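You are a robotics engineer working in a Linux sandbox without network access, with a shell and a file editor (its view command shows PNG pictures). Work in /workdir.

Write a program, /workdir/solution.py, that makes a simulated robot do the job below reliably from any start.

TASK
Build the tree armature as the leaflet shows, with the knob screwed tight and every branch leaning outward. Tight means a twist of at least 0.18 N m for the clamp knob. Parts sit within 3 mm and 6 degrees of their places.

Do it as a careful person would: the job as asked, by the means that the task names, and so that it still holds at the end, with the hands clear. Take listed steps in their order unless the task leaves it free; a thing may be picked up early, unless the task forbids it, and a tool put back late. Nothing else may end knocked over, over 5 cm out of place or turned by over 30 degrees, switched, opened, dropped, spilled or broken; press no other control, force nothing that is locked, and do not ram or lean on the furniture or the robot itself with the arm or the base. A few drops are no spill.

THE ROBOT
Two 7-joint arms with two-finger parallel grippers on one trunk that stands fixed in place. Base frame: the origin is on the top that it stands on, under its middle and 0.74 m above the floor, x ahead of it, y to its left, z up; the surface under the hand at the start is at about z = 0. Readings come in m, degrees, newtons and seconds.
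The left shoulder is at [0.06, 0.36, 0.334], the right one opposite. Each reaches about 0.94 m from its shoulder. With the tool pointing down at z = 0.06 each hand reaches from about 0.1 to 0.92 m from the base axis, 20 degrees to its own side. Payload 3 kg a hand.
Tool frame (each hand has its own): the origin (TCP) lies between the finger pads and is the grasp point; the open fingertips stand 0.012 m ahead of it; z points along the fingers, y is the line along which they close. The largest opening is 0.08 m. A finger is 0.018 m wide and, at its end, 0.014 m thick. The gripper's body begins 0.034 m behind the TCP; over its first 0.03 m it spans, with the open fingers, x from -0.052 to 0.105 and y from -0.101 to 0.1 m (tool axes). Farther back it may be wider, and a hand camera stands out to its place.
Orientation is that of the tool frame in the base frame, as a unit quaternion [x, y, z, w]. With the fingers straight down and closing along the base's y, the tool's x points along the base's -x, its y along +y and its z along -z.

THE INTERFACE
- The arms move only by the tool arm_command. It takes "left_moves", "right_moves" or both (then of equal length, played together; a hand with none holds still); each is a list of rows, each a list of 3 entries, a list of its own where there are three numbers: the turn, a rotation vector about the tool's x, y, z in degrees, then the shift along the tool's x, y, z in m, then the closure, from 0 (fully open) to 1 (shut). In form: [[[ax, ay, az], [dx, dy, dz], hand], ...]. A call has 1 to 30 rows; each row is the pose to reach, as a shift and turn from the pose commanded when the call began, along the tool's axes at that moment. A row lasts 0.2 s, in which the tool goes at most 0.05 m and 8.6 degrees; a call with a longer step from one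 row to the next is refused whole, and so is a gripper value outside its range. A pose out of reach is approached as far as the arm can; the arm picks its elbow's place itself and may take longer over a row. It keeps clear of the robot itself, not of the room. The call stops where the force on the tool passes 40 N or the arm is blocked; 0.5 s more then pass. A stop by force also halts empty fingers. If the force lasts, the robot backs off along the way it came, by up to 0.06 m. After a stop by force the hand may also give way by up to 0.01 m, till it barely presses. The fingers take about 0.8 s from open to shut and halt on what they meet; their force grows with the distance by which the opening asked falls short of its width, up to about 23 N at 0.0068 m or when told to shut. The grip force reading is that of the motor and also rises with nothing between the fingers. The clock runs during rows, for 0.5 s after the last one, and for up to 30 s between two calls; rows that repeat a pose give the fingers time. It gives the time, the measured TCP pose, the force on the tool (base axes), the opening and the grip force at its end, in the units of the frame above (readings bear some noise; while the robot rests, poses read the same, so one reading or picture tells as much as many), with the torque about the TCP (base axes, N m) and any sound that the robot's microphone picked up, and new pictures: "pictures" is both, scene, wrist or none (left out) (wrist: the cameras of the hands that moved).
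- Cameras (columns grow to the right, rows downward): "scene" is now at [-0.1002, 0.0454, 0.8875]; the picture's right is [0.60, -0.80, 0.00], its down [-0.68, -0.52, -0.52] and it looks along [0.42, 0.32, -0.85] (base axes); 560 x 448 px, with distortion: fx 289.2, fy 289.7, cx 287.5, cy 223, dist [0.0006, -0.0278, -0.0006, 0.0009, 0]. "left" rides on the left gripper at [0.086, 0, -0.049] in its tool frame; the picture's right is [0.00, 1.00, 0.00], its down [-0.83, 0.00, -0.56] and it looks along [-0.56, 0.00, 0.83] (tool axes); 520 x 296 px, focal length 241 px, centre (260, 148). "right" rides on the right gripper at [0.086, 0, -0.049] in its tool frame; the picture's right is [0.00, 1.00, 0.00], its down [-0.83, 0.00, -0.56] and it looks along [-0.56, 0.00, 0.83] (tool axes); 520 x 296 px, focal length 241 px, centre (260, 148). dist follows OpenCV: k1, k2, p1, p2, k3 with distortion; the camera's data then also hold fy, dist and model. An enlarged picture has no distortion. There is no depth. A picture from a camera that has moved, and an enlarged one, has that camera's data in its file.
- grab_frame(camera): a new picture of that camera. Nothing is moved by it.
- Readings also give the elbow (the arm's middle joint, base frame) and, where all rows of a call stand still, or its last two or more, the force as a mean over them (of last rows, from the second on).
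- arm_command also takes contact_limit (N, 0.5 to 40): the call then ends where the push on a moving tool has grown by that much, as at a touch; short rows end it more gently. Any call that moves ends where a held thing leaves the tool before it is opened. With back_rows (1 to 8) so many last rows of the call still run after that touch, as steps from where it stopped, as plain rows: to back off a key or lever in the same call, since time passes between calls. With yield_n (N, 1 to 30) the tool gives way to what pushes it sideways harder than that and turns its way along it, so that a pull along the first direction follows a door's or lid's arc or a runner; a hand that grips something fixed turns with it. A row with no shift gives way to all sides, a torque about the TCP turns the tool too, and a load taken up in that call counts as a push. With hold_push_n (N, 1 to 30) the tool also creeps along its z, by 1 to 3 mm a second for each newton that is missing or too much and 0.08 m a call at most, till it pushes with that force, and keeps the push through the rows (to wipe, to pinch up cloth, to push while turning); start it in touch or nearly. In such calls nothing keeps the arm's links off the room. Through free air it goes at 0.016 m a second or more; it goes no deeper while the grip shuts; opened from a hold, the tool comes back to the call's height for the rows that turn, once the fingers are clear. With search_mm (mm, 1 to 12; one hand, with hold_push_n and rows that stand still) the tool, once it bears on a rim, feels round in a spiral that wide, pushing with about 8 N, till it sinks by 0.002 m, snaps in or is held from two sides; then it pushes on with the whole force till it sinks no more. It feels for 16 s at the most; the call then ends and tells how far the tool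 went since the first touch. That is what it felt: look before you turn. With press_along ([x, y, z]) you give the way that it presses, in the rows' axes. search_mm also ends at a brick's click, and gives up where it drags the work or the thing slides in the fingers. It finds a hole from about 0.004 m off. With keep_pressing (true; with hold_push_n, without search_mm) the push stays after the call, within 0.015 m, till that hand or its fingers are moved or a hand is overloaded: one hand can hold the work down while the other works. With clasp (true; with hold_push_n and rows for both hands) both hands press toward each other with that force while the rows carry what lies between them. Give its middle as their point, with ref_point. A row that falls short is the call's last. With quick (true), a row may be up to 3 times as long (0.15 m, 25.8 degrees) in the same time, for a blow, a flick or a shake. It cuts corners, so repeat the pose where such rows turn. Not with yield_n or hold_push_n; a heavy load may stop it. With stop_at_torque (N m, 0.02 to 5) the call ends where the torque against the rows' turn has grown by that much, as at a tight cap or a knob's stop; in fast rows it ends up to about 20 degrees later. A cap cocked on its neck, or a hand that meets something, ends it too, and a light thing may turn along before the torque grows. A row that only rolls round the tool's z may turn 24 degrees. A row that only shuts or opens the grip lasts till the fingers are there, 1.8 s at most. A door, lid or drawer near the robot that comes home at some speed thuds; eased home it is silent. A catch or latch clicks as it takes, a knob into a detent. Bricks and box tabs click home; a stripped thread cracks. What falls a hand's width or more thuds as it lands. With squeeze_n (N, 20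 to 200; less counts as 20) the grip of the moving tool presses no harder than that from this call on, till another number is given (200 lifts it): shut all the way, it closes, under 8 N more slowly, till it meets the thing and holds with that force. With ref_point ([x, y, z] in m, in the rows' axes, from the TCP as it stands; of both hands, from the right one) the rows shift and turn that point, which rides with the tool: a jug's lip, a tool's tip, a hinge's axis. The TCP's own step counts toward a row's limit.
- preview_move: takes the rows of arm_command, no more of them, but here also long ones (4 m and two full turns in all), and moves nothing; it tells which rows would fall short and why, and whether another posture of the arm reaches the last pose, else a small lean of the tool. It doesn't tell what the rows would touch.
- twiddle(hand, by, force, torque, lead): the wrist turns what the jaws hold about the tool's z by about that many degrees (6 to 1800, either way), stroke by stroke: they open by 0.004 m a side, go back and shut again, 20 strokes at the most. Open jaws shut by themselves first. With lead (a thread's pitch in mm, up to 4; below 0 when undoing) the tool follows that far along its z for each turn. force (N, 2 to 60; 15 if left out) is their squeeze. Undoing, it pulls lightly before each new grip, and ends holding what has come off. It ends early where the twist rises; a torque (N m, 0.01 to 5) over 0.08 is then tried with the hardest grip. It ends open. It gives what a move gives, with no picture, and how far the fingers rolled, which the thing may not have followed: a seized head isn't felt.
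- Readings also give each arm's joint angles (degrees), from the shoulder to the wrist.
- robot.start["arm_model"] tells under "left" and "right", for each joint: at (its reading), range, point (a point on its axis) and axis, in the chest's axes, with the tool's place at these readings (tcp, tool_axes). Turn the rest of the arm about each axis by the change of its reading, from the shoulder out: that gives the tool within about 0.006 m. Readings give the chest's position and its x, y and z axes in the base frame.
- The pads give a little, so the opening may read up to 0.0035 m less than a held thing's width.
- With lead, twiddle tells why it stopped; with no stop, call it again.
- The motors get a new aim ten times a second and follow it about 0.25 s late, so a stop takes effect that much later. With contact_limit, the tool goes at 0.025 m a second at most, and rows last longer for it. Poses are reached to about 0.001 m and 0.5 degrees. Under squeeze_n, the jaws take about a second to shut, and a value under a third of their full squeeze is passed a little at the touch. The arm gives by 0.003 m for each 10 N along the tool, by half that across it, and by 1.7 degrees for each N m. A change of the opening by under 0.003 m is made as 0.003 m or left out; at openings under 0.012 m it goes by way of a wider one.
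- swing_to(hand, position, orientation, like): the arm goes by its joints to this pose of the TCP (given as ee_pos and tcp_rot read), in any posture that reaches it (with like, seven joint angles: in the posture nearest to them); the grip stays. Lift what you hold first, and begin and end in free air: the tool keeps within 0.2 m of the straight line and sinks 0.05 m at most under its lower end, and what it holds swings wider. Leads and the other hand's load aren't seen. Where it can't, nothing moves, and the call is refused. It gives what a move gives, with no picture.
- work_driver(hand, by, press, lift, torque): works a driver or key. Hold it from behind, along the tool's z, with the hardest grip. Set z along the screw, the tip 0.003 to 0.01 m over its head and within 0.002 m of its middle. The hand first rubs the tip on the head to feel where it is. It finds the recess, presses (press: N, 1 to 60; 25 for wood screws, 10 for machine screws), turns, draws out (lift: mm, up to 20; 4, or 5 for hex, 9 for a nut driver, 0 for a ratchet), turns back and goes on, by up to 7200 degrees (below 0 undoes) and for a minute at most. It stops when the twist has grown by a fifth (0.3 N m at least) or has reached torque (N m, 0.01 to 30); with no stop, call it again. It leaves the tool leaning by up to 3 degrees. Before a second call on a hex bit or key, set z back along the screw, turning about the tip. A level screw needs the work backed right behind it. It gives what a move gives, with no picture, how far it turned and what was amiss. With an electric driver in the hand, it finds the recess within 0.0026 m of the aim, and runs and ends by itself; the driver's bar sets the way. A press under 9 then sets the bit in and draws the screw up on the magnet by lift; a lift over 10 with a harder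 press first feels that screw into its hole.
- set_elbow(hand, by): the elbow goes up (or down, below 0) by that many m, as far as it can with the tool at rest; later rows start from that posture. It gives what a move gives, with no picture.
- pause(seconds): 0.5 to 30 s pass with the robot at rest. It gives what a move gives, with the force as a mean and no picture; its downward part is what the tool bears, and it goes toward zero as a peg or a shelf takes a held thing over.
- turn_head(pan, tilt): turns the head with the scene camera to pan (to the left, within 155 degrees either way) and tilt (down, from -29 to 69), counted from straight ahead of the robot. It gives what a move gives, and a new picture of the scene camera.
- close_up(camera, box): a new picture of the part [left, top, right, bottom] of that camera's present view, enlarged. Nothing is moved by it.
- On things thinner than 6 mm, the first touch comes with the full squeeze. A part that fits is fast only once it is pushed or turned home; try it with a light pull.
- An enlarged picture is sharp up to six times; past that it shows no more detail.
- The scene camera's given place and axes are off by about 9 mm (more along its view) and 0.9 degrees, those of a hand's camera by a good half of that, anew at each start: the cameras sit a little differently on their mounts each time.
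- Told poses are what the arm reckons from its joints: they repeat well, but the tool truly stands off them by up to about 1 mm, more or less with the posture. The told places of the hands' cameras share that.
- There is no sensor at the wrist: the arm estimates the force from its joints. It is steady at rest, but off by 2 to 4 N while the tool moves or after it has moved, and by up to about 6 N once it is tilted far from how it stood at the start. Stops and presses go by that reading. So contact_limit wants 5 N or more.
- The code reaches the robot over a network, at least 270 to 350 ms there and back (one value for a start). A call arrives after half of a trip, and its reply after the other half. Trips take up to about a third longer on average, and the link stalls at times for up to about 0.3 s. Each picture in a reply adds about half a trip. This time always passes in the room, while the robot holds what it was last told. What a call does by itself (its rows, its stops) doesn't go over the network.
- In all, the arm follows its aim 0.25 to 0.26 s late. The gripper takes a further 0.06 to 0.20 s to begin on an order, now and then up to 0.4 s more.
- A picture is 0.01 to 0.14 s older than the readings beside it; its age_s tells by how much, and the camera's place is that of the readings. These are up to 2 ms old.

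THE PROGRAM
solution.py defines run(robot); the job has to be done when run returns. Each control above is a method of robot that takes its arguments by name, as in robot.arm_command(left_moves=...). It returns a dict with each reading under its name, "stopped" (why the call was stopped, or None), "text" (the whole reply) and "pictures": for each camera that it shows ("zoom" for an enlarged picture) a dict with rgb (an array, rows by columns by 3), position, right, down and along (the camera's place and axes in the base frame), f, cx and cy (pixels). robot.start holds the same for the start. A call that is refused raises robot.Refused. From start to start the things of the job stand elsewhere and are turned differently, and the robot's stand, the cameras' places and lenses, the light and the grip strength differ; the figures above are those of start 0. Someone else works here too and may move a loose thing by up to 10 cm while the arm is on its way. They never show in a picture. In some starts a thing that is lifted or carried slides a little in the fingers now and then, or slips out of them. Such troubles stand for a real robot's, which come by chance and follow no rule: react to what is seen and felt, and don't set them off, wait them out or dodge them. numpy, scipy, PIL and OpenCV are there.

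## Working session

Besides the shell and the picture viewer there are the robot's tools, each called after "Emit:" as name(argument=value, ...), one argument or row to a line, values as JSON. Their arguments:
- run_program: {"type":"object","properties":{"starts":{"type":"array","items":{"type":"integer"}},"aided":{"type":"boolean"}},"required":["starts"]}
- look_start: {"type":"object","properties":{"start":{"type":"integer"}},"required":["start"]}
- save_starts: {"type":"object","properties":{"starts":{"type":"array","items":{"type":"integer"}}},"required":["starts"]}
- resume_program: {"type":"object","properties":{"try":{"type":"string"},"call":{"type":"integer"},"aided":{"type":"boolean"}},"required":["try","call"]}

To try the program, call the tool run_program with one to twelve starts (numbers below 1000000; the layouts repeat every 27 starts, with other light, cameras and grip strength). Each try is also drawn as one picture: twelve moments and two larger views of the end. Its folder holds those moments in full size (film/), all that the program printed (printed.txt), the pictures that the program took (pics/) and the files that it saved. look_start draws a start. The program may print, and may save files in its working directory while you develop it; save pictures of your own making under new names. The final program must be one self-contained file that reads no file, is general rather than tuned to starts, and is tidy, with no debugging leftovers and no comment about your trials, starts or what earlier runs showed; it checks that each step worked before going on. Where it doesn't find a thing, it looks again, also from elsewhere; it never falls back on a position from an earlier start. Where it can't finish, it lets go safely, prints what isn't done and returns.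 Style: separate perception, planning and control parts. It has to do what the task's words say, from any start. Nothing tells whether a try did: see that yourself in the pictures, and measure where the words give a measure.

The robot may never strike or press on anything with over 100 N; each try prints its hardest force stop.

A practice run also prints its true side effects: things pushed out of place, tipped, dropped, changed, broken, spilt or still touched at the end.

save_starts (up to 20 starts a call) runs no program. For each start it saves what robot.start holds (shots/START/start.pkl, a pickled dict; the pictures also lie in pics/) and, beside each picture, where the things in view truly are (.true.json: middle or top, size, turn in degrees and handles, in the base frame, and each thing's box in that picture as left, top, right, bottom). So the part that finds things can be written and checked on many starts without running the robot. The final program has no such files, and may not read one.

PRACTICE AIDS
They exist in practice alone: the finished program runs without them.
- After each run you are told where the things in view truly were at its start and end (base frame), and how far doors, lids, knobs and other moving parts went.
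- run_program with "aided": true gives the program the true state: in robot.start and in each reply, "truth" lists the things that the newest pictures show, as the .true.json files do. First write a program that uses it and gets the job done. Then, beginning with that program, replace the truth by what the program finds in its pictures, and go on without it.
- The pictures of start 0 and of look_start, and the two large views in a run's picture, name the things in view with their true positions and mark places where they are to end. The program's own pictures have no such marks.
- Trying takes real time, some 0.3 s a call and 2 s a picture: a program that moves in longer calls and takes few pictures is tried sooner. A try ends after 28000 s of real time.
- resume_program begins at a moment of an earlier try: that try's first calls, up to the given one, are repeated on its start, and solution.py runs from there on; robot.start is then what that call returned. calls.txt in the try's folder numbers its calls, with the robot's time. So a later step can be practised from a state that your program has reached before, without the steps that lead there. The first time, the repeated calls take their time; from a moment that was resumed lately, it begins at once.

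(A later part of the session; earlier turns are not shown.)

```bash
cd /workdir; cat src/d2_planner*
```

```text
TILTS = (0, 15, -15, 30, -30, 42, 52)
HOVER = 80
COST_LIMIT = 30
TRAVEL_HEIGHT = 305
TABLE = Thing('table', Kind(Shape()), None, np.eye(4))
HEAD_POLE = np.array([(0, 0, z, 70) for z in range(0, 900, 80)])
HAND_BODY = np.array([*((x, y, -45, 11) for x in (-11, 11) for y in range(-90, 91, 12)),
                      *((0, y, z, 25) for y in range(-78, 79, 26) for z in (-65, -90)),
                      (87, 0, -49, 19), (55, 0, -75, 12), (-38, 0, -48, 15), (-37, 0, -63, 16), (-37, 0, -80, 16),
                      (0, 0, -135, 50), (0, 0, -200, 55), (0, 0, -250, 55)])
FINGER = ((4, 8), (10, 8), (4, 0), (10, 0), (11, -8), (4, -12), (15, -16), (19, -24), (6, -24), (22, -30))


def placed(pose, balls):
    return np.c_[apply(pose, balls[:, :3]), balls[:, 3]]


def hand_balls(tool, opening):
    """Balls (centre and radius) that fill a gripper with its fingers, camera and wrist."""
    fingers = [(x, side * (opening / 2 + out), z, 4) for side in (1, -1) for out, z in FINGER for x in (-5, 5)]
    return placed(tool, np.vstack([fingers, HAND_BODY]))


def link_balls(kinematics, postures):
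    """Balls that fill the upper arm and the forearm, for each posture. The wrist bulges towards the other arm."""
    joints, axes, _ = kinematics.forward(postures)
    shoulder, elbow, wrist = joints[:, 0], joints[:, 3], joints[:, 4]
    upper, fore = (axes[:, i] * ((elbow - end) * axes[:, i]).sum(1)[:, None] for i, end in ((2, shoulder), (4, wrist)))
    inward = -np.sign(kinematics.shoulder[1]) * axes[:, 5]
    balls = [(shoulder + 0.5 * upper, 70), (shoulder + 0.85 * upper, 75),
             (elbow + 55 * axes[:, 3], 68), (elbow - 55 * axes[:, 3], 68),
             *((wrist + share * fore, 70) for share in (0, 0.45, 0.65, 0.85)),
             *((wrist + share * fore + side * inward, 60) for share, side in ((0, 78), (0.15, 70), (0.3, 45)))]
    return np.stack([np.c_[centres, np.full(len(centres), radius)] for centres, radius in balls], 1)


def base_balls(kinematics):
    x, y, z = kinematics.shoulder
    return np.array([(x, y, 50, 95), (x, y, 130, 78), (x, y, 220, 85), (x, y, z, 130)])


def ball_gaps(balls, others):
    """How far each ball is from the nearest of the other balls."""
    return (np.linalg.norm(balls[:, None, :3] - others[:, :3], axis=2) - others[:, 3]).min(1) - balls[:, 3]


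def thing_gaps(balls, things):
    """How far each ball is from the nearest of the things."""
    gaps = np.full(len(balls), np.inf)
    for thing in things:
        near = np.linalg.norm(balls[:, :3] - thing.middle, axis=1) < thing.shape.radius + balls[:, 3] + 30
        if near.any():
            gaps[near] = np.minimum(gaps[near], thing.gap(balls[near, :3]))
    return gaps - balls[:, 3]


def lowest(balls):
    return (balls[..., 2] - balls[..., 3]).min(-1)


def farthest(balls):
    return (balls[..., 0] + balls[..., 3]).max(-1)


def crowding(gap, wanted):
    """The price of a gap that is smaller than wanted. It rises steeply where the oversize balls touch."""
    return np.where(gap > -2, 4 * np.maximum(1 - gap / wanted, 0) ** 2 + 5 * np.maximum(1 - gap, 0) ** 2, np.inf)


def table_grid(xs, ys):
    return level(np.array(list(itertools.product(xs, ys))), 0.0)


def outline_of(points):
    return cv2.convexHull(np.array(points, np.float32)[:, :2].round(1))[:, 0].astype(float)


def footprint(thing):
    """Points along a thing's outline, just above the table."""
    hull = outline_of(thing.corners)
    sides = [np.linspace(a, b, int(np.linalg.norm(b - a) / 12) + 2) for a, b in zip(hull, np.roll(hull, 1, 0))]
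    return level(np.vstack(sides), 8)


def turned(seat, step, span=360):
    return [turn(Z, angle) @ seat for angle in range(0, span, step)]


def rough_grips(rod):
    """Grips from above, anywhere along a rod, also aslant and however it leans. It will turn in them."""
    spine, width = apply(rod.pose, rod.kind.inside), rod.kind.grips[0].width
    grips = []
    for point, way in zip(spine, np.gradient(spine, axis=0)):
        yaw = np.degrees(np.arctan2(way[1], way[0]))
        for side, slant, height in itertools.product((0, 180), (0, 20, -20, 40, -40), (3, 15 - width / 2)):
            pose = inverse(rod.pose) @ pointing_down(*point + height * Z, yaw + side + slant)
            cost = np.linalg.norm(point - rod.middle) / 15 + abs(slant) / 5 + height / 4
            spread = width / 2 + 0.42 * abs(slant)
            grips.append(Grip(pose, width, cost, width + spread + 12, spread))
    return grips


def toppling(part, pose):
    """A pose on the table that is near to a pose, but leaves a branch or an upturned part on its side."""
    if part.kind in (LONG_BRANCH, SHORT_BRANCH) and abs(pose[2, 1]) < 0.4:
        pose = turn(unit(np.cross(pose[:3, 1], Z)), 30) @ pose
    elif part.kind.tip is not None and lean(pose) > 135:
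        pose = part.kind.resting(pose) @ part.kind.tip
    return raised(pose, -apply(pose, part.shape.corners)[:, 2].min())


class Step:
    """A part's way onto its carrier.

    `seats` are its possible final poses in the carrier's frame. It can first touch at
    `entry` above the seat, is sighted from `view` above that and let go at `release`.
    If the seats are `ranked`, the first free one is preferred. If the step is `rough`,
    it doesn't matter how the part is gripped or how it ends.
    """

    def __init__(self, part, carrier, seats, entry, view, release=0, ranked=False, rough=False):
        self.part, self.carrier, self.seats, self.ranked, self.rough = part, carrier, seats, ranked, rough
        self.entry, self.hover, self.release = entry, entry + view, release

    def pose(self, seat, height):
        return self.carrier.pose @ raised(seat, height)

    def sighting(self, seat, grip):
        """The tool pose from which the camera sees the post past the part, or a hub's socket past the post.

        A branch that is held from the side may hang askew, and keeps its distance from the trunk.
        """
        camera_side, aside = grip.pose[:3, 0], (0, 0, 0)
        if self.carrier.kind is POST and lean(grip.pose) > 120:
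            aside = -70 * max(camera_side[2], 0) * unit(camera_side * (1, 1, 0))
        elif self.carrier.kind in HUBS:
            aside = (12, 0, 0) if lean(grip.pose) < 145 else (2, 40, 0) if camera_side[0] < 0 else aside
        return self.pose(seat, self.hover) @ frame(aside) @ grip.pose

    def is_done(self):
        """Whether the part sits in a seat. Its turn counts only where the square fit leaves a choice."""
        errors = (inverse(self.pose(seat, 0)) @ self.part.pose for seat in self.seats)
        return any(np.linalg.norm(error[:3, 3]) < 3 and lean(error) < 6
                   and (self.part.kind.symmetry <= 90 or abs(heading(error)) < 20) for error in errors)

    def landings(self):
        """Where the part may end if it slips over its place: in a seat, or caught on the post's shoulder."""
        seats = self.seats[:4]
        if self.carrier.kind is POST:
            seats += turned(shift(z=141), 15, self.part.kind.symmetry)
        return [self.carrier.pose @ seat for seat in seats]


def trunk_steps(scene):
    """The leaflet's steps up to the knob, in their order. Each is worked out once the one before it is done."""
    def onto_post(part, height, seats=None):
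        release = max(0, 127 - height - part.kind.grips[0].pose[2, 3])
        return Step(part, scene.post, seats or turned(shift(z=height), 90), 153 - height, 50, release)

    yield Step(scene.post, scene.board, turned(shift(z=25), 90), 20, 30)
    for ring, height in zip(scene.rings, (24, 40, 56)):
        yield onto_post(ring, height)
    yield onto_post(scene.lower_hub, 72)
    yield onto_post(scene.spacer, 92)
    crosswise = [seat for seat in turned(shift(z=122), 90) if abs((scene.post.pose @ seat)[1, 0]) > 0.7]
    yield onto_post(scene.upper_hub, 122, crosswise)
    yield Step(scene.knob, scene.post, turned(shift(z=149.4), 30), 3.6, 40)


def branch_steps(branches, hub, radius):
    """The steps that fill a hub's sockets with branches that lean outward, the farthest socket first."""
    sockets = turned(shift(radius, 0, 3), 360 // len(branches))
    sockets.sort(key=lambda seat: -(hub.pose @ seat)[:3, 0] @ (1, 0.4, 0))
    return [Step(branch, hub, sockets, 17, 30, ranked=True) for branch in branches]


class Route:
    """A hand's way down to a goal: from a lookout at the travelling height by way of a hover."""

    def __init__(self, hand, goal=None, hover=None):
        self.hand, self.goal, self.hover = hand, goal, hover
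        self.cost, self.lookout, self.posture, self.grip = np.inf, None, None, None


class Planner:
    """Chooses hands, grips and postures that are within reach and clear of everything."""

    def __init__(self, scene, hands):
        self.scene, self.hands, self.failed = scene, hands, []
        self.fence, self.depth = (-np.inf, np.inf), np.inf
        self.parking, self.surroundings = {}, {hand: HEAD_POLE for hand in hands}
        for hand in hands:
            x, y, _ = hand.kinematics.shoulder
            self.parking[hand] = self.station(hand, pointing_down(x + 290, y + (280 if y > 0 else 30), 340, 180))
        for hand, other in itertools.permutations(hands):
            parked = self.parking[other]
            self.surroundings[hand] = np.vstack([HEAD_POLE, base_balls(other.kinematics), hand_balls(parked.goal, 80),
                                                 link_balls(other.kinematics, parked.posture)[0]])

    def fence_in(self):
        """Notes the room that the job's things take up. Beside it stand others, behind the leaflet is a wall."""
        corners = np.vstack([thing.corners for thing in self.scene.known()])
        self.fence = corners[:, 1].min() - 40, corners[:, 1].max() + 40
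        self.depth = corners[:, 0].max() + (110 if self.scene.leaflet.pose is None else 15)

    def overstep(self, hand, postures, margin=0):
        """How far an arm or its load is too low or too far out for travelling, in each posture."""
        body = hand_balls(np.eye(4), 80)
        if hand.load:
            corners = apply(hand.load.local, hand.load.shape.corners)
            body = np.vstack([body, np.c_[corners, np.zeros(len(corners))]])
        tools = hand.kinematics.forward(postures)[2]
        balls = np.hstack([[placed(tool, body) for tool in tools], link_balls(hand.kinematics, postures)])
        return np.maximum(np.maximum(TRAVEL_HEIGHT - 25 - lowest(balls), farthest(balls) - self.depth) + margin, 0)

    def can_swing(self, hand, *postures):
        """Whether an arm stays up and in on its way from each of these postures to the next."""
        overstep = self.overstep(hand, np.vstack([np.linspace(a, b, 20) for a, b in zip(postures, postures[1:])]))
        return overstep.max() < overstep[-1] + 5

    def stepping_stones(self, hand, end):
        """Postures that lead to another, each with the arm drawn in and up as far as need be; none if unsafe."""
        stones = []
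        for posture in np.linspace(hand.posture, end, 7)[:-1]:
            postures = np.linspace(posture, np.r_[posture[0], -20, posture[2], 105, posture[4:]], 20)
            stones.append(postures[self.overstep(hand, postures, 40).argmin()])
        return stones if self.can_swing(hand, *stones, end) else []

    def aloof(self, position):
        """The position moved out to a distance from the shoulders that leaves the arms room."""
        for hand in self.hands:
            outward = (position - hand.kinematics.shoulder) * (1, 1, 0)
            position = position + unit(outward) * max(0, 320 - np.linalg.norm(outward))
        return position

    def lookout(self, hand, pose, posture, hang):
        """The pose from which a hand travels: high up, with the wrist turned away from its limits."""
        arm, hang = hand.kinematics, max(hang, pose[2, 3] - lowest(hand_balls(pose, 80)))
        position = self.aloof(np.r_[pose[:2, 3], max(pose[2, 3], TRAVEL_HEIGHT + hang)])
        easing = np.clip(posture[6], arm.low[6] + 60, arm.high[6] - 60) - posture[6]
        return frame(position) @ turn(Z, easing * arm.roll_axis(pose)[2]) @ frame(rotation=pose[:3, :3])

    def stance(self, hand, pose, opening, things, before=None):
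        """The cost of a tool pose, and the best posture for it that is akin to the one before."""
        arm, robot, balls = hand.kinematics, self.surroundings[hand], hand_balls(pose, opening)
        cost = 2.5 * crowding(ball_gaps(balls, np.vstack([robot, base_balls(arm)])).min(), 30)
        cost += crowding(thing_gaps(balls, things).min(), 10) + crowding(self.depth - farthest(balls), 20)
        if np.isinf(cost) or lowest(balls) < 1 or not len(postures := arm.postures(pose)):
            return np.inf, None
        across = balls[balls[:, 2] < 150, 1]
        cost += (np.abs(across - np.clip(across, *self.fence)).max(initial=0) / 40) ** 2
        strain = arm.strain(postures) + (0 if before is None else (((postures - before) / 150) ** 2).sum(1))
        order = strain.argsort()[:30]
        links = link_balls(arm, postures[order]).reshape(-1, 4)
        gaps = np.min([ball_gaps(links, robot), thing_gaps(links, things),
                       lowest(links[:, None]), self.depth - farthest(links[:, None])], 0)
        strain = strain[order] + crowding(gaps.reshape(len(order), -1).min(1), 40)
        return cost + strain.min() / 2, postures[order[strain.argmin()]]

    def route(self, hand, goal, hover, opening, part=None, load=np.zeros((0, 3))):
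        """Rates the way to a tool pose, with a load's points in the tool's frame, and picks the first posture."""
        route, things = Route(hand, goal, hover), self.scene.known(part)
        total = sum(COST_LIMIT for failed in self.failed if failed.hand is hand
                    and np.abs(difference(failed.goal, goal)).max() < 10)

        def way():
            yield from (goal, hover)
            hang = hover[2, 3] - apply(hover, load)[:, 2].min(initial=hover[2, 3])
            route.lookout = self.lookout(hand, hover, route.posture, hang)
            yield from (between(hover, route.lookout, 0.5), route.lookout)

        for pose in way():
            cost, route.posture = self.stance(hand, pose, opening, things, route.posture)
            total += cost
            if np.isinf(total):
                return route
        balls = np.vstack([hand_balls(np.eye(4), opening), np.c_[load, np.zeros(len(load))]])
        swept = [placed(pose, balls) for pose in between(hover, route.lookout, np.linspace(0, 1, 14))]
        route.cost = float(total + crowding(thing_gaps(np.vstack(swept), things).min(), 8))
        return route

    def station(self, hand, pose):
        return self.route(hand, pose, pose, 80, hand.load)

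    def reluctance(self, hand):
        """The price of using a hand that is parked or loaded."""
        return 2 * hand.is_near(self.parking[hand].goal) + 8 * (hand.load is not None)

    def overlooking(self, point, yaw):
        """The best route to a pose from which a camera looks down on a point from one side."""
        pose = pointing_down(*point[:2], TRAVEL_HEIGHT + 15, yaw) @ shift(x=50) @ turn(Y, 15)
        pose[:3, 3] = self.aloof(np.minimum(pose[:3, 3], (520, np.inf, np.inf)))
        routes = [self.station(hand, pose) for hand in self.hands]
        return min(routes, key=lambda route: route.cost + self.reluctance(route.hand))

    def placing(self, hand, grip, step):
        """The best free seat for a part that is held by this grip, and the route to it."""
        part, opening = step.part, opening_for(grip.width)
        best, load = (None, Route(hand)), apply(inverse(grip.pose), part.shape.samples[::5, 0])
        for rank, seat in enumerate(self.scene.free(step.carrier, step.seats, part)):
            goal, above = (step.pose(seat, height) @ grip.pose for height in (step.release, step.hover))
            route = self.route(hand, goal, step.sighting(seat, grip), opening, part, load)
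            route.cost += 5 * (step.ranked and rank > 0)
            if route.cost < best[1].cost:
                route.cost += self.brushing(goal, above, opening, part)
            if route.cost < best[1].cost:
                best = seat, route
        return best

    def brushing(self, goal, hover, opening, *without):
        """The price of what a hand comes close to on its straight way from a hover to a goal."""
        balls, things = hand_balls(goal, opening), self.scene.known(*without)
        if lowest(balls) < 1 or thing_gaps(balls, things).min() < -1:
            return np.inf
        rise = np.r_[hover[:3, 3] - goal[:3, 3], 0]
        swept = np.vstack([balls + share * rise for share in np.linspace(0, 1, 11)])
        return crowding(thing_gaps(swept, things).min(), 3) / 2

    def picking(self, part, onward=None, tilts=TILTS, least=COST_LIMIT, rough=False):
        """The best route to a grip on a part, or None; `onward` rates what a hand then has to do."""
        grips = rough_grips(part) if rough and part.kind.tip is None else part.kind.grips
        grips = [grip.variant(tilt, narrow) for grip in grips for tilt in tilts for narrow in (False, True)]
        best, overhangs = None, part.kind is FOUR_WAY_HUB and 45 < lean(part.pose) < 135
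        for grip in sorted(grips, key=lambda grip: grip.cost):
            goal = part.pose @ grip.pose
            hover = frame(HOVER * unit(-goal[:3, 2] if overhangs else Z - goal[2, 1] * goal[:3, 1])) @ goal
            if grip.cost > least or lean(goal) < 115:
                continue
            price = grip.cost + 10 * goal[2, 1] ** 2 + self.brushing(goal, hover, grip.opening)
            for hand in self.hands if price < least else ():
                route = self.route(hand, goal, hover, grip.opening, part)
                route.grip = grip
                cost = price + route.cost + 1.5 * (not hand.is_near(hover))
                if cost < least and onward:
                    cost += onward(hand, grip)
                if cost < least:
                    best, least = route, cost
        return best

    def delivering(self, step):
        """The best seat for a step's part as it is held now, and the route to it."""
        hand = step.part.carrier
        return self.placing(hand, Grip(inverse(step.part.local), hand.load_width), step)

    def carrying(self, step):
        """Rates a hand and a grip by how well they bring a step's part to its seat."""
        return lambda hand, grip: self.placing(hand, grip, step)[1].cost

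    def dragging(self):
        """How to drag the board to where both arms reach it well: its lane, its shift and the
        parts in the way. None if there is nothing to be gained."""
        board, (left, right) = self.scene.board, (hand.kinematics.shoulder for hand in self.hands)
        outlines = {thing: footprint(thing) for thing in self.scene.known(board) if not thing.carrier}
        shifts = table_grid(range(-260, 261, 10), range(-260, 261, 10))
        cramped = 400 - np.linalg.norm((board.pose[:3, 3] + shifts - left)[:, :2], axis=1)
        stretched = np.linalg.norm((board.pose[:3, 3] + shifts - right)[:, :2], axis=1) - 730
        costs = (np.maximum([cramped, stretched], 0) ** 2).sum(0) / 30 ** 2 + (shifts ** 2).sum(1) / 180 ** 2
        best, least = None, costs[len(costs) // 2] - 2
        for cost, offset in sorted(zip(costs, shifts), key=first):
            if cost > least:
                break
            swept = Shape().prism(outline_of([*board.corners, *(board.corners + offset)]), 0, 20, edges=())
            lane, in_the_way = Thing('lane', Kind(swept), None, np.eye(4)), []
            for thing, points in outlines.items():
                if lane.gap(points).min() < min(12, board.gap(points).min() - 0.5):
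                    in_the_way.append(thing)
                    cost += 1.3 if thing.kind.grips else np.inf
                else:
                    cost += (max(25 - board.gap(points - offset).min(), 0) / 18) ** 2
            if cost < least:
                best, least = (lane, offset, in_the_way), cost
        return best

    def pushing(self, hand, grip, offset):
        """Rates a grip for dragging the board. Along the pads, the socket would slide."""
        board = self.scene.board
        goal = frame(offset) @ board.pose @ grip.pose
        sliding = (unit(offset) @ goal[:3, 0]) ** 2
        return self.route(hand, goal, raised(goal, HOVER), grip.opening, board).cost + 3 * sliding

    def setting_down(self, part, *keep_clear, rough=False):
        """The step that puts a part on a free place among the job's things; if rough, to topple there."""
        spots = table_grid(range(160, 521, 20), range(0, 721, 20))
        room = np.min([thing.gap(spots + 8 * Z) for thing in [*self.scene.known(part), *keep_clear]], axis=0)
        room = np.minimum(room - part.shape.radius, 60)
        for hand in self.hands:
            room = np.minimum(room, np.linalg.norm((spots - hand.kinematics.shoulder)[:, :2], axis=1) / 3 - 50)
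        pose = part.likely[0] if part.carrier in self.hands else part.pose
        rest = toppling(part, pose) if rough else part.kind.resting(pose)
        rest = shift(*-apply(rest, part.shape.middle)[:2]) @ rest
        worth, seats = room - np.linalg.norm(spots - part.middle, axis=1) / (90 if rough else 30), []
        for _ in range(4):
            best = spots[worth.argmax()]
            if room[worth.argmax()] > 10:
                seats += [frame(best) @ seat for seat in turned(rest, 90 if lean(rest) < 45 else 45)]
            worth[np.linalg.norm(spots - best, axis=1) < 120] = -np.inf
        return Step(part, TABLE, seats, 0, HOVER, release=8, rough=rough)

    def relaying(self, part, onward):
        """The step that lays a part down anew, such that it can then be gripped for its way onward."""
        anywhere = self.setting_down(part)
        for least in (18, COST_LIMIT) if self.picking(part, self.carrying(anywhere)) else ():
            for seat in anywhere.seats:
                step, pose, part.pose = Step(part, TABLE, [seat], 0, HOVER, release=8), part.pose, seat
                handy = self.picking(part, onward, least=least)
                part.pose = pose
                if handy and self.picking(part, self.carrying(step)):
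                    return step
        return None

    def shelving(self, branch):
        """The step that stands a fallen branch in the holder again, where it can be gripped from above."""
        def room(seat):
            return min(other.gap(apply(holder.pose @ seat, branch.kind.inside)).min() for other in others)

        holder, others = self.scene.holder, self.scene.known(branch, self.scene.holder)
        slots = self.scene.free(holder, SLOTS, branch)
        seats = [slot @ turn(Z, angle) for slot in slots[:1] + slots[1:][-1:] for angle in range(0, 360, 90)]
        step = Step(branch, holder, [seat for seat in seats if room(seat) > 20], 17, 30)
        return step if self.picking(branch, self.carrying(step)) or self.relaying(branch, self.carrying(step)) else None

    def freeing(self, rod):
        """The step that takes a rod out of an awkward place, by any grip."""
        step = self.setting_down(rod, rough=True)
        return step if self.picking(rod, self.carrying(step), rough=True) else None

    def tipping(self, part):
        """The step that lays an upturned part on its side. The hand can't turn it right over in one go."""
        step, rolls = self.setting_down(part, rough=True), range(0, 360, max(part.kind.symmetry, 60))
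        step.seats = [seat @ turn(Z, roll) for seat in step.seats for roll in rolls]
        if part.kind is FOUR_WAY_HUB:
            step = Step(part, TABLE, step.seats, 0, HOVER)
        return step if self.picking(part, self.carrying(step)) or self.relaying(part, self.carrying(step)) else None

    def clearing(self, part):
        """The step that moves the nearest loose neighbour of a part to a free place."""
        loose = [thing for thing in self.scene.small_parts if thing.carrier is None and thing is not part]
        for thing in sorted(loose, key=lambda thing: distance(thing.pose, part.pose)):
            if distance(thing.pose, part.pose) < 200:
                step = self.setting_down(thing, part)
                if self.picking(thing, self.carrying(step)):
                    return step
        return None
```

```bash
cd /workdir; cat src/e_control.py src/f_job.py
```

```text
# ------------------------------------------------------------------- control

class Trouble(Exception):
    """Something didn't go as planned."""


class Blocked(Trouble):
    """An arm has met something, or the end of its reach."""


class Link:
    """The connection to the robot, with its latest readings. A refusal is told like a stop."""

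    REFUSED = 'the call was refused'

    def __init__(self, robot):
        self.robot, self.reading = robot, robot.start

    def call(self, control, **arguments):
        try:
            reply = getattr(self.robot, control)(**arguments)
        except self.robot.Refused:
            reply = dict(self.robot.pause(seconds=0.5), stopped=self.REFUSED)
        if 'left_ee_pos' in reply:
            self.reading = reply
        return reply


class Hand:
    """One arm with its gripper and camera. `aim` is the pose that it was last told to reach."""

    def __init__(self, link, side):
        self.link, self.side = link, side
        self.kinematics = Kinematics(link.reading, side)
        self.camera = Camera(link.reading['pictures'][side], self.pose)
        self.aim, self.asked_opening = self.pose, 80
        self.load, self.load_width = None, 0

    @property
    def pose(self):
        position, rotation = (self.link.reading[self.side + name] for name in ('_ee_pos', '_tcp_rot'))
        return frame(1000 * np.array(position), Rotation.from_quat(rotation).as_matrix())

    @property
    def opening(self):
        return 1000 * self.link.reading[self.side + '_grip_width']

    @property
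    def posture(self):
        return np.array(self.link.reading[self.side + '_joint angles'])

    @property
    def hang(self):
        """How far the load hangs below the fingers."""
        return self.pose[2, 3] - self.load.corners[:, 2].min() if self.load else 0

    def is_near(self, pose, reach=60, angle=35):
        away = difference(self.pose, pose)
        return np.linalg.norm(away[:3]) < reach and np.linalg.norm(away[3:]) < angle

    def order(self, control, goal, **arguments):
        """Calls a control that is to end at a goal, and gives the reason if it was stopped."""
        stopped = self.link.call(control, **arguments).get('stopped')
        self.aim = goal if not stopped and self.is_near(goal, 3.5, 2) else self.pose
        if self.load and self.opening < self.load_width - 4:
            part, self.load = self.load, None
            part.lose()
            raise Trouble(f'the {part.name} has slipped out of the {self.side} hand')
        return stopped

    def rows(self, path):
        steps = [difference(self.aim, pose) for pose in path]
        rows = [[step[3:].tolist(), (step[:3] / 1000).tolist(), 1 - self.asked_opening / 80] for step in steps]
        return {self.side + '_moves': rows}

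    def can_follow(self, path):
        return 'fall short' not in self.link.call('preview_move', **self.rows(path))['text']

    def play(self, path, **options):
        return self.order('arm_command', path[-1], **self.rows(path), **options)

    def line(self, goal, stride):
        move = difference(self.aim, goal)
        count = int(max(np.linalg.norm(move[:3]) / stride, np.linalg.norm(move[3:]) / 7)) + 1
        return list(between(self.aim, goal, np.linspace(0, 1, min(count, 28) + 1)[1:]))

    def glide(self, goal, reach=5, angle=3):
        """Goes straight through free air, and comes to rest near the goal."""
        stopped = self.play(self.line(goal, 35) + [goal] * 2)
        if stopped or not self.is_near(goal, reach, angle):
            raise Blocked(f'the {self.side} hand did not get through: {stopped or "out of reach"}')

    def feel(self, goal, force=8):
        """Goes slowly, till it is there or meets something."""
        return self.play(self.line(goal, 5) + [goal], contact_limit=force)

    def hop(self, goal, posture):
        """Goes by the joints, and tells whether it could."""
        stopped = self.order('swing_to', goal, hand=self.side, position=(goal[:3, 3] / 1000).tolist(),
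                             orientation=Rotation.from_matrix(goal[:3, :3]).as_quat().tolist(), like=posture.tolist())
        if stopped not in (None, Link.REFUSED):
            raise Blocked(f'the {self.side} arm did not get through: {stopped}')
        return not stopped

    def raise_elbow(self):
        if abs(self.posture[2]) > 30:
            self.order('set_elbow', self.aim, hand=self.side, by=0.3)

    def set_jaws(self, opening):
        self.asked_opening = float(min(opening, 80))
        self.play([self.aim] * 3)

    def grasp(self, part, grip):
        """Shuts the jaws, and tells whether they have met something of the part's width."""
        self.set_jaws(0)
        if not -4.5 < self.opening - grip.width < 2.5 + grip.spread:
            return False
        part.missed_at, part.likely, part.views = [], [part.pose], []
        part.hand_to(self)
        self.load, self.load_width = part, min(self.opening, grip.width)
        return True

    def release(self, carrier, seat):
        """Leaves the load in a seat, and draws the fingers back and up."""
        part, self.load = self.load, None
        part.put(carrier, seat)
        self.set_jaws(opening_for(self.opening + 1))
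        if lean(self.aim) < 145:
            self.glide(self.aim @ shift(z=-28 if part.kind is FOUR_WAY_HUB else -20))
        self.glide(raised(self.aim, HOVER))

    def back_off(self):
        """Frees empty fingers of whatever they have shut on, and rises from among the things."""
        if not self.load and self.asked_opening == 0:
            self.set_jaws(self.opening + 15)
        if self.pose[2, 3] < TRAVEL_HEIGHT - 50:
            self.glide(raised(self.pose, HOVER), HOVER, 30)

    def screw(self, degrees, lead, torque):
        """Turns what is between the jaws clockwise, and tells whether it reached the torque."""
        stopped = self.order('twiddle', self.aim, hand=self.side, by=degrees, lead=lead, torque=torque)
        self.aim, self.asked_opening = self.pose, self.opening
        return 'torque asked' in (stopped or '')

    def look(self, points=None):
        """Takes a picture without distortion, enlarged round the points if any are given."""
        reply = self.link.call('close_up', camera=self.side, box=self.camera.box(self.pose, points))
        if 'zoom' not in reply.get('pictures', ()):
            raise Trouble(f'the {self.side} camera gave no picture')
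        return View(reply['pictures']['zoom'], self.camera, self.pose, self.opening)


# ----------------------------------------------------------------------- job

STATIONS = [('right', 370, 40, -90), ('right', 370, 40, 180), ('right', 370, 40, 0),
            ('left', 400, 430, 90), ('left', 400, 430, 180), ('left', 400, 430, -90), ('left', 400, 430, 0)]
MORE_STATIONS = [('left', 330, 600, 90), ('left', 330, 600, 0), ('left', 450, 250, 180), ('left', 450, 250, 0),
                 ('right', 300, 100, 0), ('right', 300, -60, 180), ('right', 450, -60, 180)]
SIDES = (180, 60, 300, 0, 120, 240)
TRIES, TIME_LIMIT = 7, 3600
AIMING_OFFSETS = [(0, 0), (0, 0), (0, 1.7), (0, -1.7), (1.7, 0), (-1.7, 0), *rectangle(4.4, 4.4), (0, 3.5), (0, -3.5)]
THREAD_LEAD, KNOB_TORQUE, KNOB_HOME = 1.25, 0.3, 142


class Job:
    """Builds the armature step by step, and looks whether each step has worked."""

    def __init__(self, robot):
        self.link = Link(robot)
        self.hands = {side: Hand(self.link, side) for side in ('left', 'right')}
        self.scene = Scene()
        self.planner = Planner(self.scene, list(self.hands.values()))
        self.done, self.knob_is_tight = [], False

    @property
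    def is_late(self):
        return self.link.reading['clock'] > TIME_LIMIT

    # Getting about

    def swing(self, route):
        """Brings a hand up and over to a route's lookout, in small hops where a long one won't do."""
        def hop(pose, posture):
            return planner.can_swing(hand, hand.posture, posture) and hand.hop(pose, posture)

        hand, planner = route.hand, self.planner
        hand.glide(planner.lookout(hand, hand.pose, hand.posture, hand.hang), 130, 180)
        hand.raise_elbow()
        if hop(route.lookout, route.posture):
            return True
        for stone in planner.stepping_stones(hand, route.posture):
            hand.hop(hand.kinematics.forward(stone)[2][0], stone)
        return hop(route.lookout, route.posture)

    def follow(self, route):
        """Brings a hand to a route's hover, and tells whether the arm could do so and go on."""
        hand = route.hand
        if np.isinf(route.cost):
            return False
        try:
            near = hand.is_near(route.hover, angle=12) or self.swing(route)
            if near and hand.can_follow([route.hover, route.goal, route.hover, route.lookout]):
                hand.glide(route.hover)
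                return True
        except Blocked:
            self.planner.failed.append(route)
            raise
        self.planner.failed.append(route)
        return False

    def travel(self, route):
        """Follows a route with the other hand out of the way."""
        for hand, parking in self.planner.parking.items():
            if hand is not route.hand and not hand.is_near(parking.goal, 10, 10) and not self.follow(parking):
                raise Trouble(f'the {hand.side} hand does not get out of the way')
        return self.follow(route)

    def attempt(self, action, *arguments):
        """Repeats an action after a trouble, a few times at most."""
        for number in range(1, TRIES + 1):
            try:
                for hand in self.hands.values() if number > 1 else ():
                    hand.back_off()
                return action(*arguments)
            except Trouble as trouble:
                if number == TRIES or (number > 1 and self.is_late):
                    raise
                print(f'Trying again: {trouble}')

    # Looking

    def stations(self, places):
        for side, x, y, yaw in places:
            yield self.planner.station(self.hands[side], pointing_down(x, y, 320, yaw))

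    def survey(self):
        views = [route.hand.look() for route in self.stations(STATIONS) if self.travel(route)]
        self.scene.calibrate(views)
        self.search(views, MORE_STATIONS)
        self.planner.fence_in()

    def search(self, views=(), places=STATIONS + MORE_STATIONS):
        """Looks round where a thing was missed, then from one place after another, till none is missing."""
        views, missing = list(views), self.scene.missing
        nearby = (self.planner.overlooking(thing.missed_at[0][:3, 3], yaw)
                  for thing in missing() if thing.missed_at for yaw in SIDES)
        for route in itertools.chain(nearby, self.stations(places)) if missing() else ():
            if self.travel(route):
                views.append(route.hand.look())
                if len(views) < 7 or len(views) % 3 == 0:
                    self.scene.find(views, 0.7 if len(views) < 4 else 0.6)
            if not missing() or self.is_late:
                break
        self.scene.find(views, 0.5)
        if self.scene.leaflet in missing():
            self.scene.things.remove(self.scene.leaflet)
        if missing():
            raise Trouble('not found: ' + ', '.join(thing.name for thing in missing()))

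    def sight(self, hand, thing, focus=None):
        """Finds a thing exactly, from the one on the table upwards. Tells whether it was seen."""
        scene, root = self.scene, thing.root
        view = hand.look(root.corners)
        if scene.shows(view, root) and not scene.verify(view, root):
            root.lose()
            return False
        if thing is root:
            return True
        view = hand.look(thing.corners if focus is None else focus)
        if thing is not scene.post and thing.rides_on(scene.post):
            scene.verify(view, scene.post)
        return scene.verify(view, thing)

    def sight_load(self, hand):
        """Measures how the part sits in the fingers, and tells whether it was seen clearly."""
        return self.scene.refit(hand.look(hand.load.corners), hand.load, HELD_SLACK, hand.pose)

    # Handling parts

    def reach(self, part, onward=None, tilts=TILTS, rough=False):
        """Brings a hand down round a part, after a close look at it."""
        seen = False
        for _ in range(8):
            self.search()
            route = self.planner.picking(part, onward, tilts, rough=rough)
            if route is None:
                self.make_room(part, onward)
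            elif seen and route.hand.is_near(route.hover, 15):
                break
            seen = route is not None and self.travel(route)
            if seen:
                route.hand.set_jaws(route.grip.opening)
                if not self.sight(route.hand, part):
                    self.miss(part)
                seen = part.pose is not None
        else:
            raise Trouble(f'the {part.name} is not seen clearly')
        hand = route.hand
        if hand.asked_opening != route.grip.opening:
            hand.set_jaws(route.grip.opening)
        hand.glide(route.hover)
        hand.feel(route.goal)
        if not hand.is_near(route.goal, 4, 2):
            self.planner.failed.append(route)
            self.miss(part)
            raise Trouble(f'the fingers did not get round the {part.name}')
        return route

    def take(self, part, onward, rough=False):
        """Grips a part, and gives the hand that holds it."""
        route = self.reach(part, onward, rough=rough)
        if not route.hand.grasp(part, route.grip):
            self.planner.failed.append(route)
            part.lose()
            raise Trouble(f'the grip missed the {part.name}')
        return route.hand

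    def holds(self, part):
        return part.carrier in self.hands.values()

    def done_parts(self):
        return [step.part for step in self.done]

    def miss(self, part):
        """Has a part looked for anew, unless it is built in already."""
        if part not in self.done_parts():
            part.lose()

    def make_room(self, part, onward):
        """Moves a part that has no usable grip, or else a neighbour of it."""
        planner, loose = self.planner, part.carrier is None and part.kind is not BOARD
        step = None
        if loose:
            upturned = part.kind.tip is not None and lean(part.pose) > 135
            step = planner.tipping(part) if upturned else planner.relaying(part, onward)
        if loose and part in self.scene.branches:
            step = step or planner.shelving(part)
        if loose and part not in self.scene.small_parts:
            step = step or planner.freeing(part)
        step = step or planner.clearing(part)
        if step is None or self.is_late:
            planner.failed.clear()
            self.miss(part)
            raise Trouble(f'the {part.name} is out of reach')
        if step.carrier is TABLE:
            self.set_down(step)
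        else:
            self.mount(step)

    def fetch(self, step):
        """Lifts a step's part, unless it is held already, and brings it over a seat."""
        part = step.part
        if not self.holds(part):
            self.empty_hands()
            hand = self.take(part, self.planner.carrying(step), step.rough)
            part.likely += step.landings()
            hand.glide(raised(hand.aim, HOVER))
        self.search()
        for _ in range(4):
            seat, route = self.planner.delivering(step)
            if self.travel(route):
                return route.hand, seat
        raise Trouble(f'there is no way for the {part.name} to its place')

    def set_down(self, step):
        hand, seat = self.fetch(step)
        hand.feel(step.pose(seat, step.release if step.rough else -2) @ inverse(step.part.local))
        hand.release(None, seat)
        if step.rough:
            step.part.lose()

    def empty_hands(self, rough=False):
        """Puts down what a hand still holds, neatly if the grip allows it."""
        for hand in self.hands.values():
            if hand.load:
                step = self.planner.setting_down(hand.load)
                if rough or self.planner.delivering(step)[1].cost > COST_LIMIT:
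                    hand.load.put(hand, hand.load.seat)
                    step = self.planner.setting_down(hand.load, rough=True)
                self.set_down(step)

    def insert(self, hand, step, seat, offset):
        """Lowers the held part onto its seat, and tells whether it went on.

        Where it stops on the rim, that height tells its distance from the camera better than a picture,
        or how far it has slid down the fingers.
        """
        def tool(height):
            return step.pose(seat, height) @ shift(*offset) @ inverse(part.local)

        part = step.part
        hand.glide(tool(step.hover))
        hand.feel(tool(step.release or -4))
        height = difference(step.pose(seat, 0), part.pose)[2]
        if height < step.release + min(9, step.entry - 1):
            return True
        error = step.entry - 1 - height
        way = unit(part.pose[:3, 3] - (hand.pose @ hand.camera.mount)[:3, 3]) if error > -8 else hand.pose[:3, 2]
        if -30 < error < 8 and abs(error) > 1.5 and way[2] < -0.5:
            part.pose = frame(way / way[2] * error) @ part.pose
        hand.glide(raised(hand.pose, max(step.hover - height, 20)))
        return False

    # The steps

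    def place_board(self):
        """Drags the board to where both hands can work over it."""
        board = self.scene.board
        self.empty_hands()
        for _ in range(8):
            self.search()
            drag = self.planner.dragging()
            if drag is None:
                return
            lane, offset, in_the_way = drag
            if in_the_way:
                self.set_down(self.planner.setting_down(in_the_way[0], lane))
                continue
            start = board.pose
            hand = self.take(board, functools.partial(self.planner.pushing, offset=offset))
            if distance(start, board.pose) < 8:
                hand.feel(frame(offset) @ hand.aim, 25)
            hand.release(None, board.pose)
            self.sight(hand, board)

    def mount(self, step):
        """Puts a step's part in its seat, and makes sure that it is there."""
        part = step.part
        for offset in AIMING_OFFSETS:
            self.search()
            if not self.holds(part) and step.is_done():
                part.hand_to(step.carrier)
                return
            if self.holds(part) and self.planner.delivering(step)[1].cost > COST_LIMIT:
                self.empty_hands()
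            hand, seat = self.fetch(step)
            mouth = [(x, y, z) for x, y in rectangle(50, 50) for z in (-30, 5)]
            self.sight(hand, step.carrier, apply(step.pose(seat, step.entry), mouth))
            if step.carrier.pose is None:
                continue
            seen = self.sight_load(hand)
            if self.insert(hand, step, seat, offset):
                hand.release(step.carrier, seat)
                if not (self.sight(hand, part) and step.is_done()):
                    part.lose()
            elif not seen:
                self.empty_hands(rough=True)
        self.empty_hands()
        part.lose()
        raise Trouble(f'the {part.name} does not go on')

    def tighten(self):
        """Screws the knob down till the twist rises, and looks whether it is home."""
        knob = self.scene.knob
        hand = self.reach(knob, tilts=(0,)).hand
        height = hand.pose[2, 3]
        stiff = any(hand.screw(600, THREAD_LEAD, KNOB_TORQUE) for _ in range(10))
        reckoned = max(KNOB_HOME, knob.local[2, 3] + hand.pose[2, 3] - height)
        knob.put(knob.carrier, shift(z=KNOB_HOME if stiff else reckoned))
        hand.glide(raised(hand.pose, HOVER))
        self.sight(hand, knob)
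        if not stiff or knob.local[2, 3] > KNOB_HOME + 3:
            raise Trouble('the knob is not tight')
        self.knob_is_tight = True

    def complete(self, step):
        if step not in self.done:
            self.attempt(self.mount, step)
            self.done.append(step)

    def add_branches(self, steps):
        """Mounts branches. One that gives trouble gets a second turn after the others."""
        for step in 2 * steps:
            try:
                self.scene.put_off.discard(step.part)
                self.complete(step)
            except Trouble as trouble:
                print(f'Leaving a branch for now: {trouble}')
                self.scene.put_off.add(step.part)

    def inspect(self):
        """Looks at the branches from all sides. One that is not seen in its place no longer counts as done."""
        scene = self.scene
        doubtful = [step for step in self.done if step.part in scene.branches]
        self.empty_hands()
        for yaw in SIDES:
            self.search()
            route = self.planner.overlooking(scene.board.middle, yaw)
            if doubtful and self.travel(route) and self.sight(route.hand, scene.post):
                view = route.hand.look(np.vstack([step.part.corners for step in doubtful]))
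                doubtful = [step for step in doubtful if not (scene.verify(view, step.part) and step.is_done())]
        for step in doubtful:
            self.done.remove(step)
            step.part.lose()

    def build(self):
        scene = self.scene
        self.attempt(self.survey)
        self.attempt(self.place_board)
        for step in trunk_steps(scene):
            self.complete(step)
        self.attempt(self.tighten)
        long_steps = branch_steps(scene.long_branches, scene.lower_hub, 43)
        short_steps = branch_steps(scene.short_branches, scene.upper_hub, 26)
        for _ in range(3):
            self.add_branches(long_steps)
            self.add_branches(short_steps)
            self.attempt(self.inspect)
            if not self.left_to_do() or self.is_late:
                break

    def withdraw(self):
        """Lets go of everything, and takes both hands clear."""
        self.scene.things = self.scene.known()
        self.empty_hands()
        for hand, parking in self.planner.parking.items():
            hand.back_off()
            self.follow(parking)

    def left_to_do(self):
        scene = self.scene
        parts = [scene.post, *scene.small_parts, *scene.branches]
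        tasks = [f'fit the {part.name}' for part in parts if part not in self.done_parts()]
        return tasks + ['tighten the knob'] * (not self.knob_is_tight)


def run(robot):
    job = Job(robot)
    for phase in (job.build, lambda: job.attempt(job.withdraw)):
        try:
            phase()
        except Trouble as trouble:
            print(f'Giving up: {trouble}')
    print('Not done: ' + ', '.join(job.left_to_do()) if job.left_to_do() else 'The armature is built.')
```

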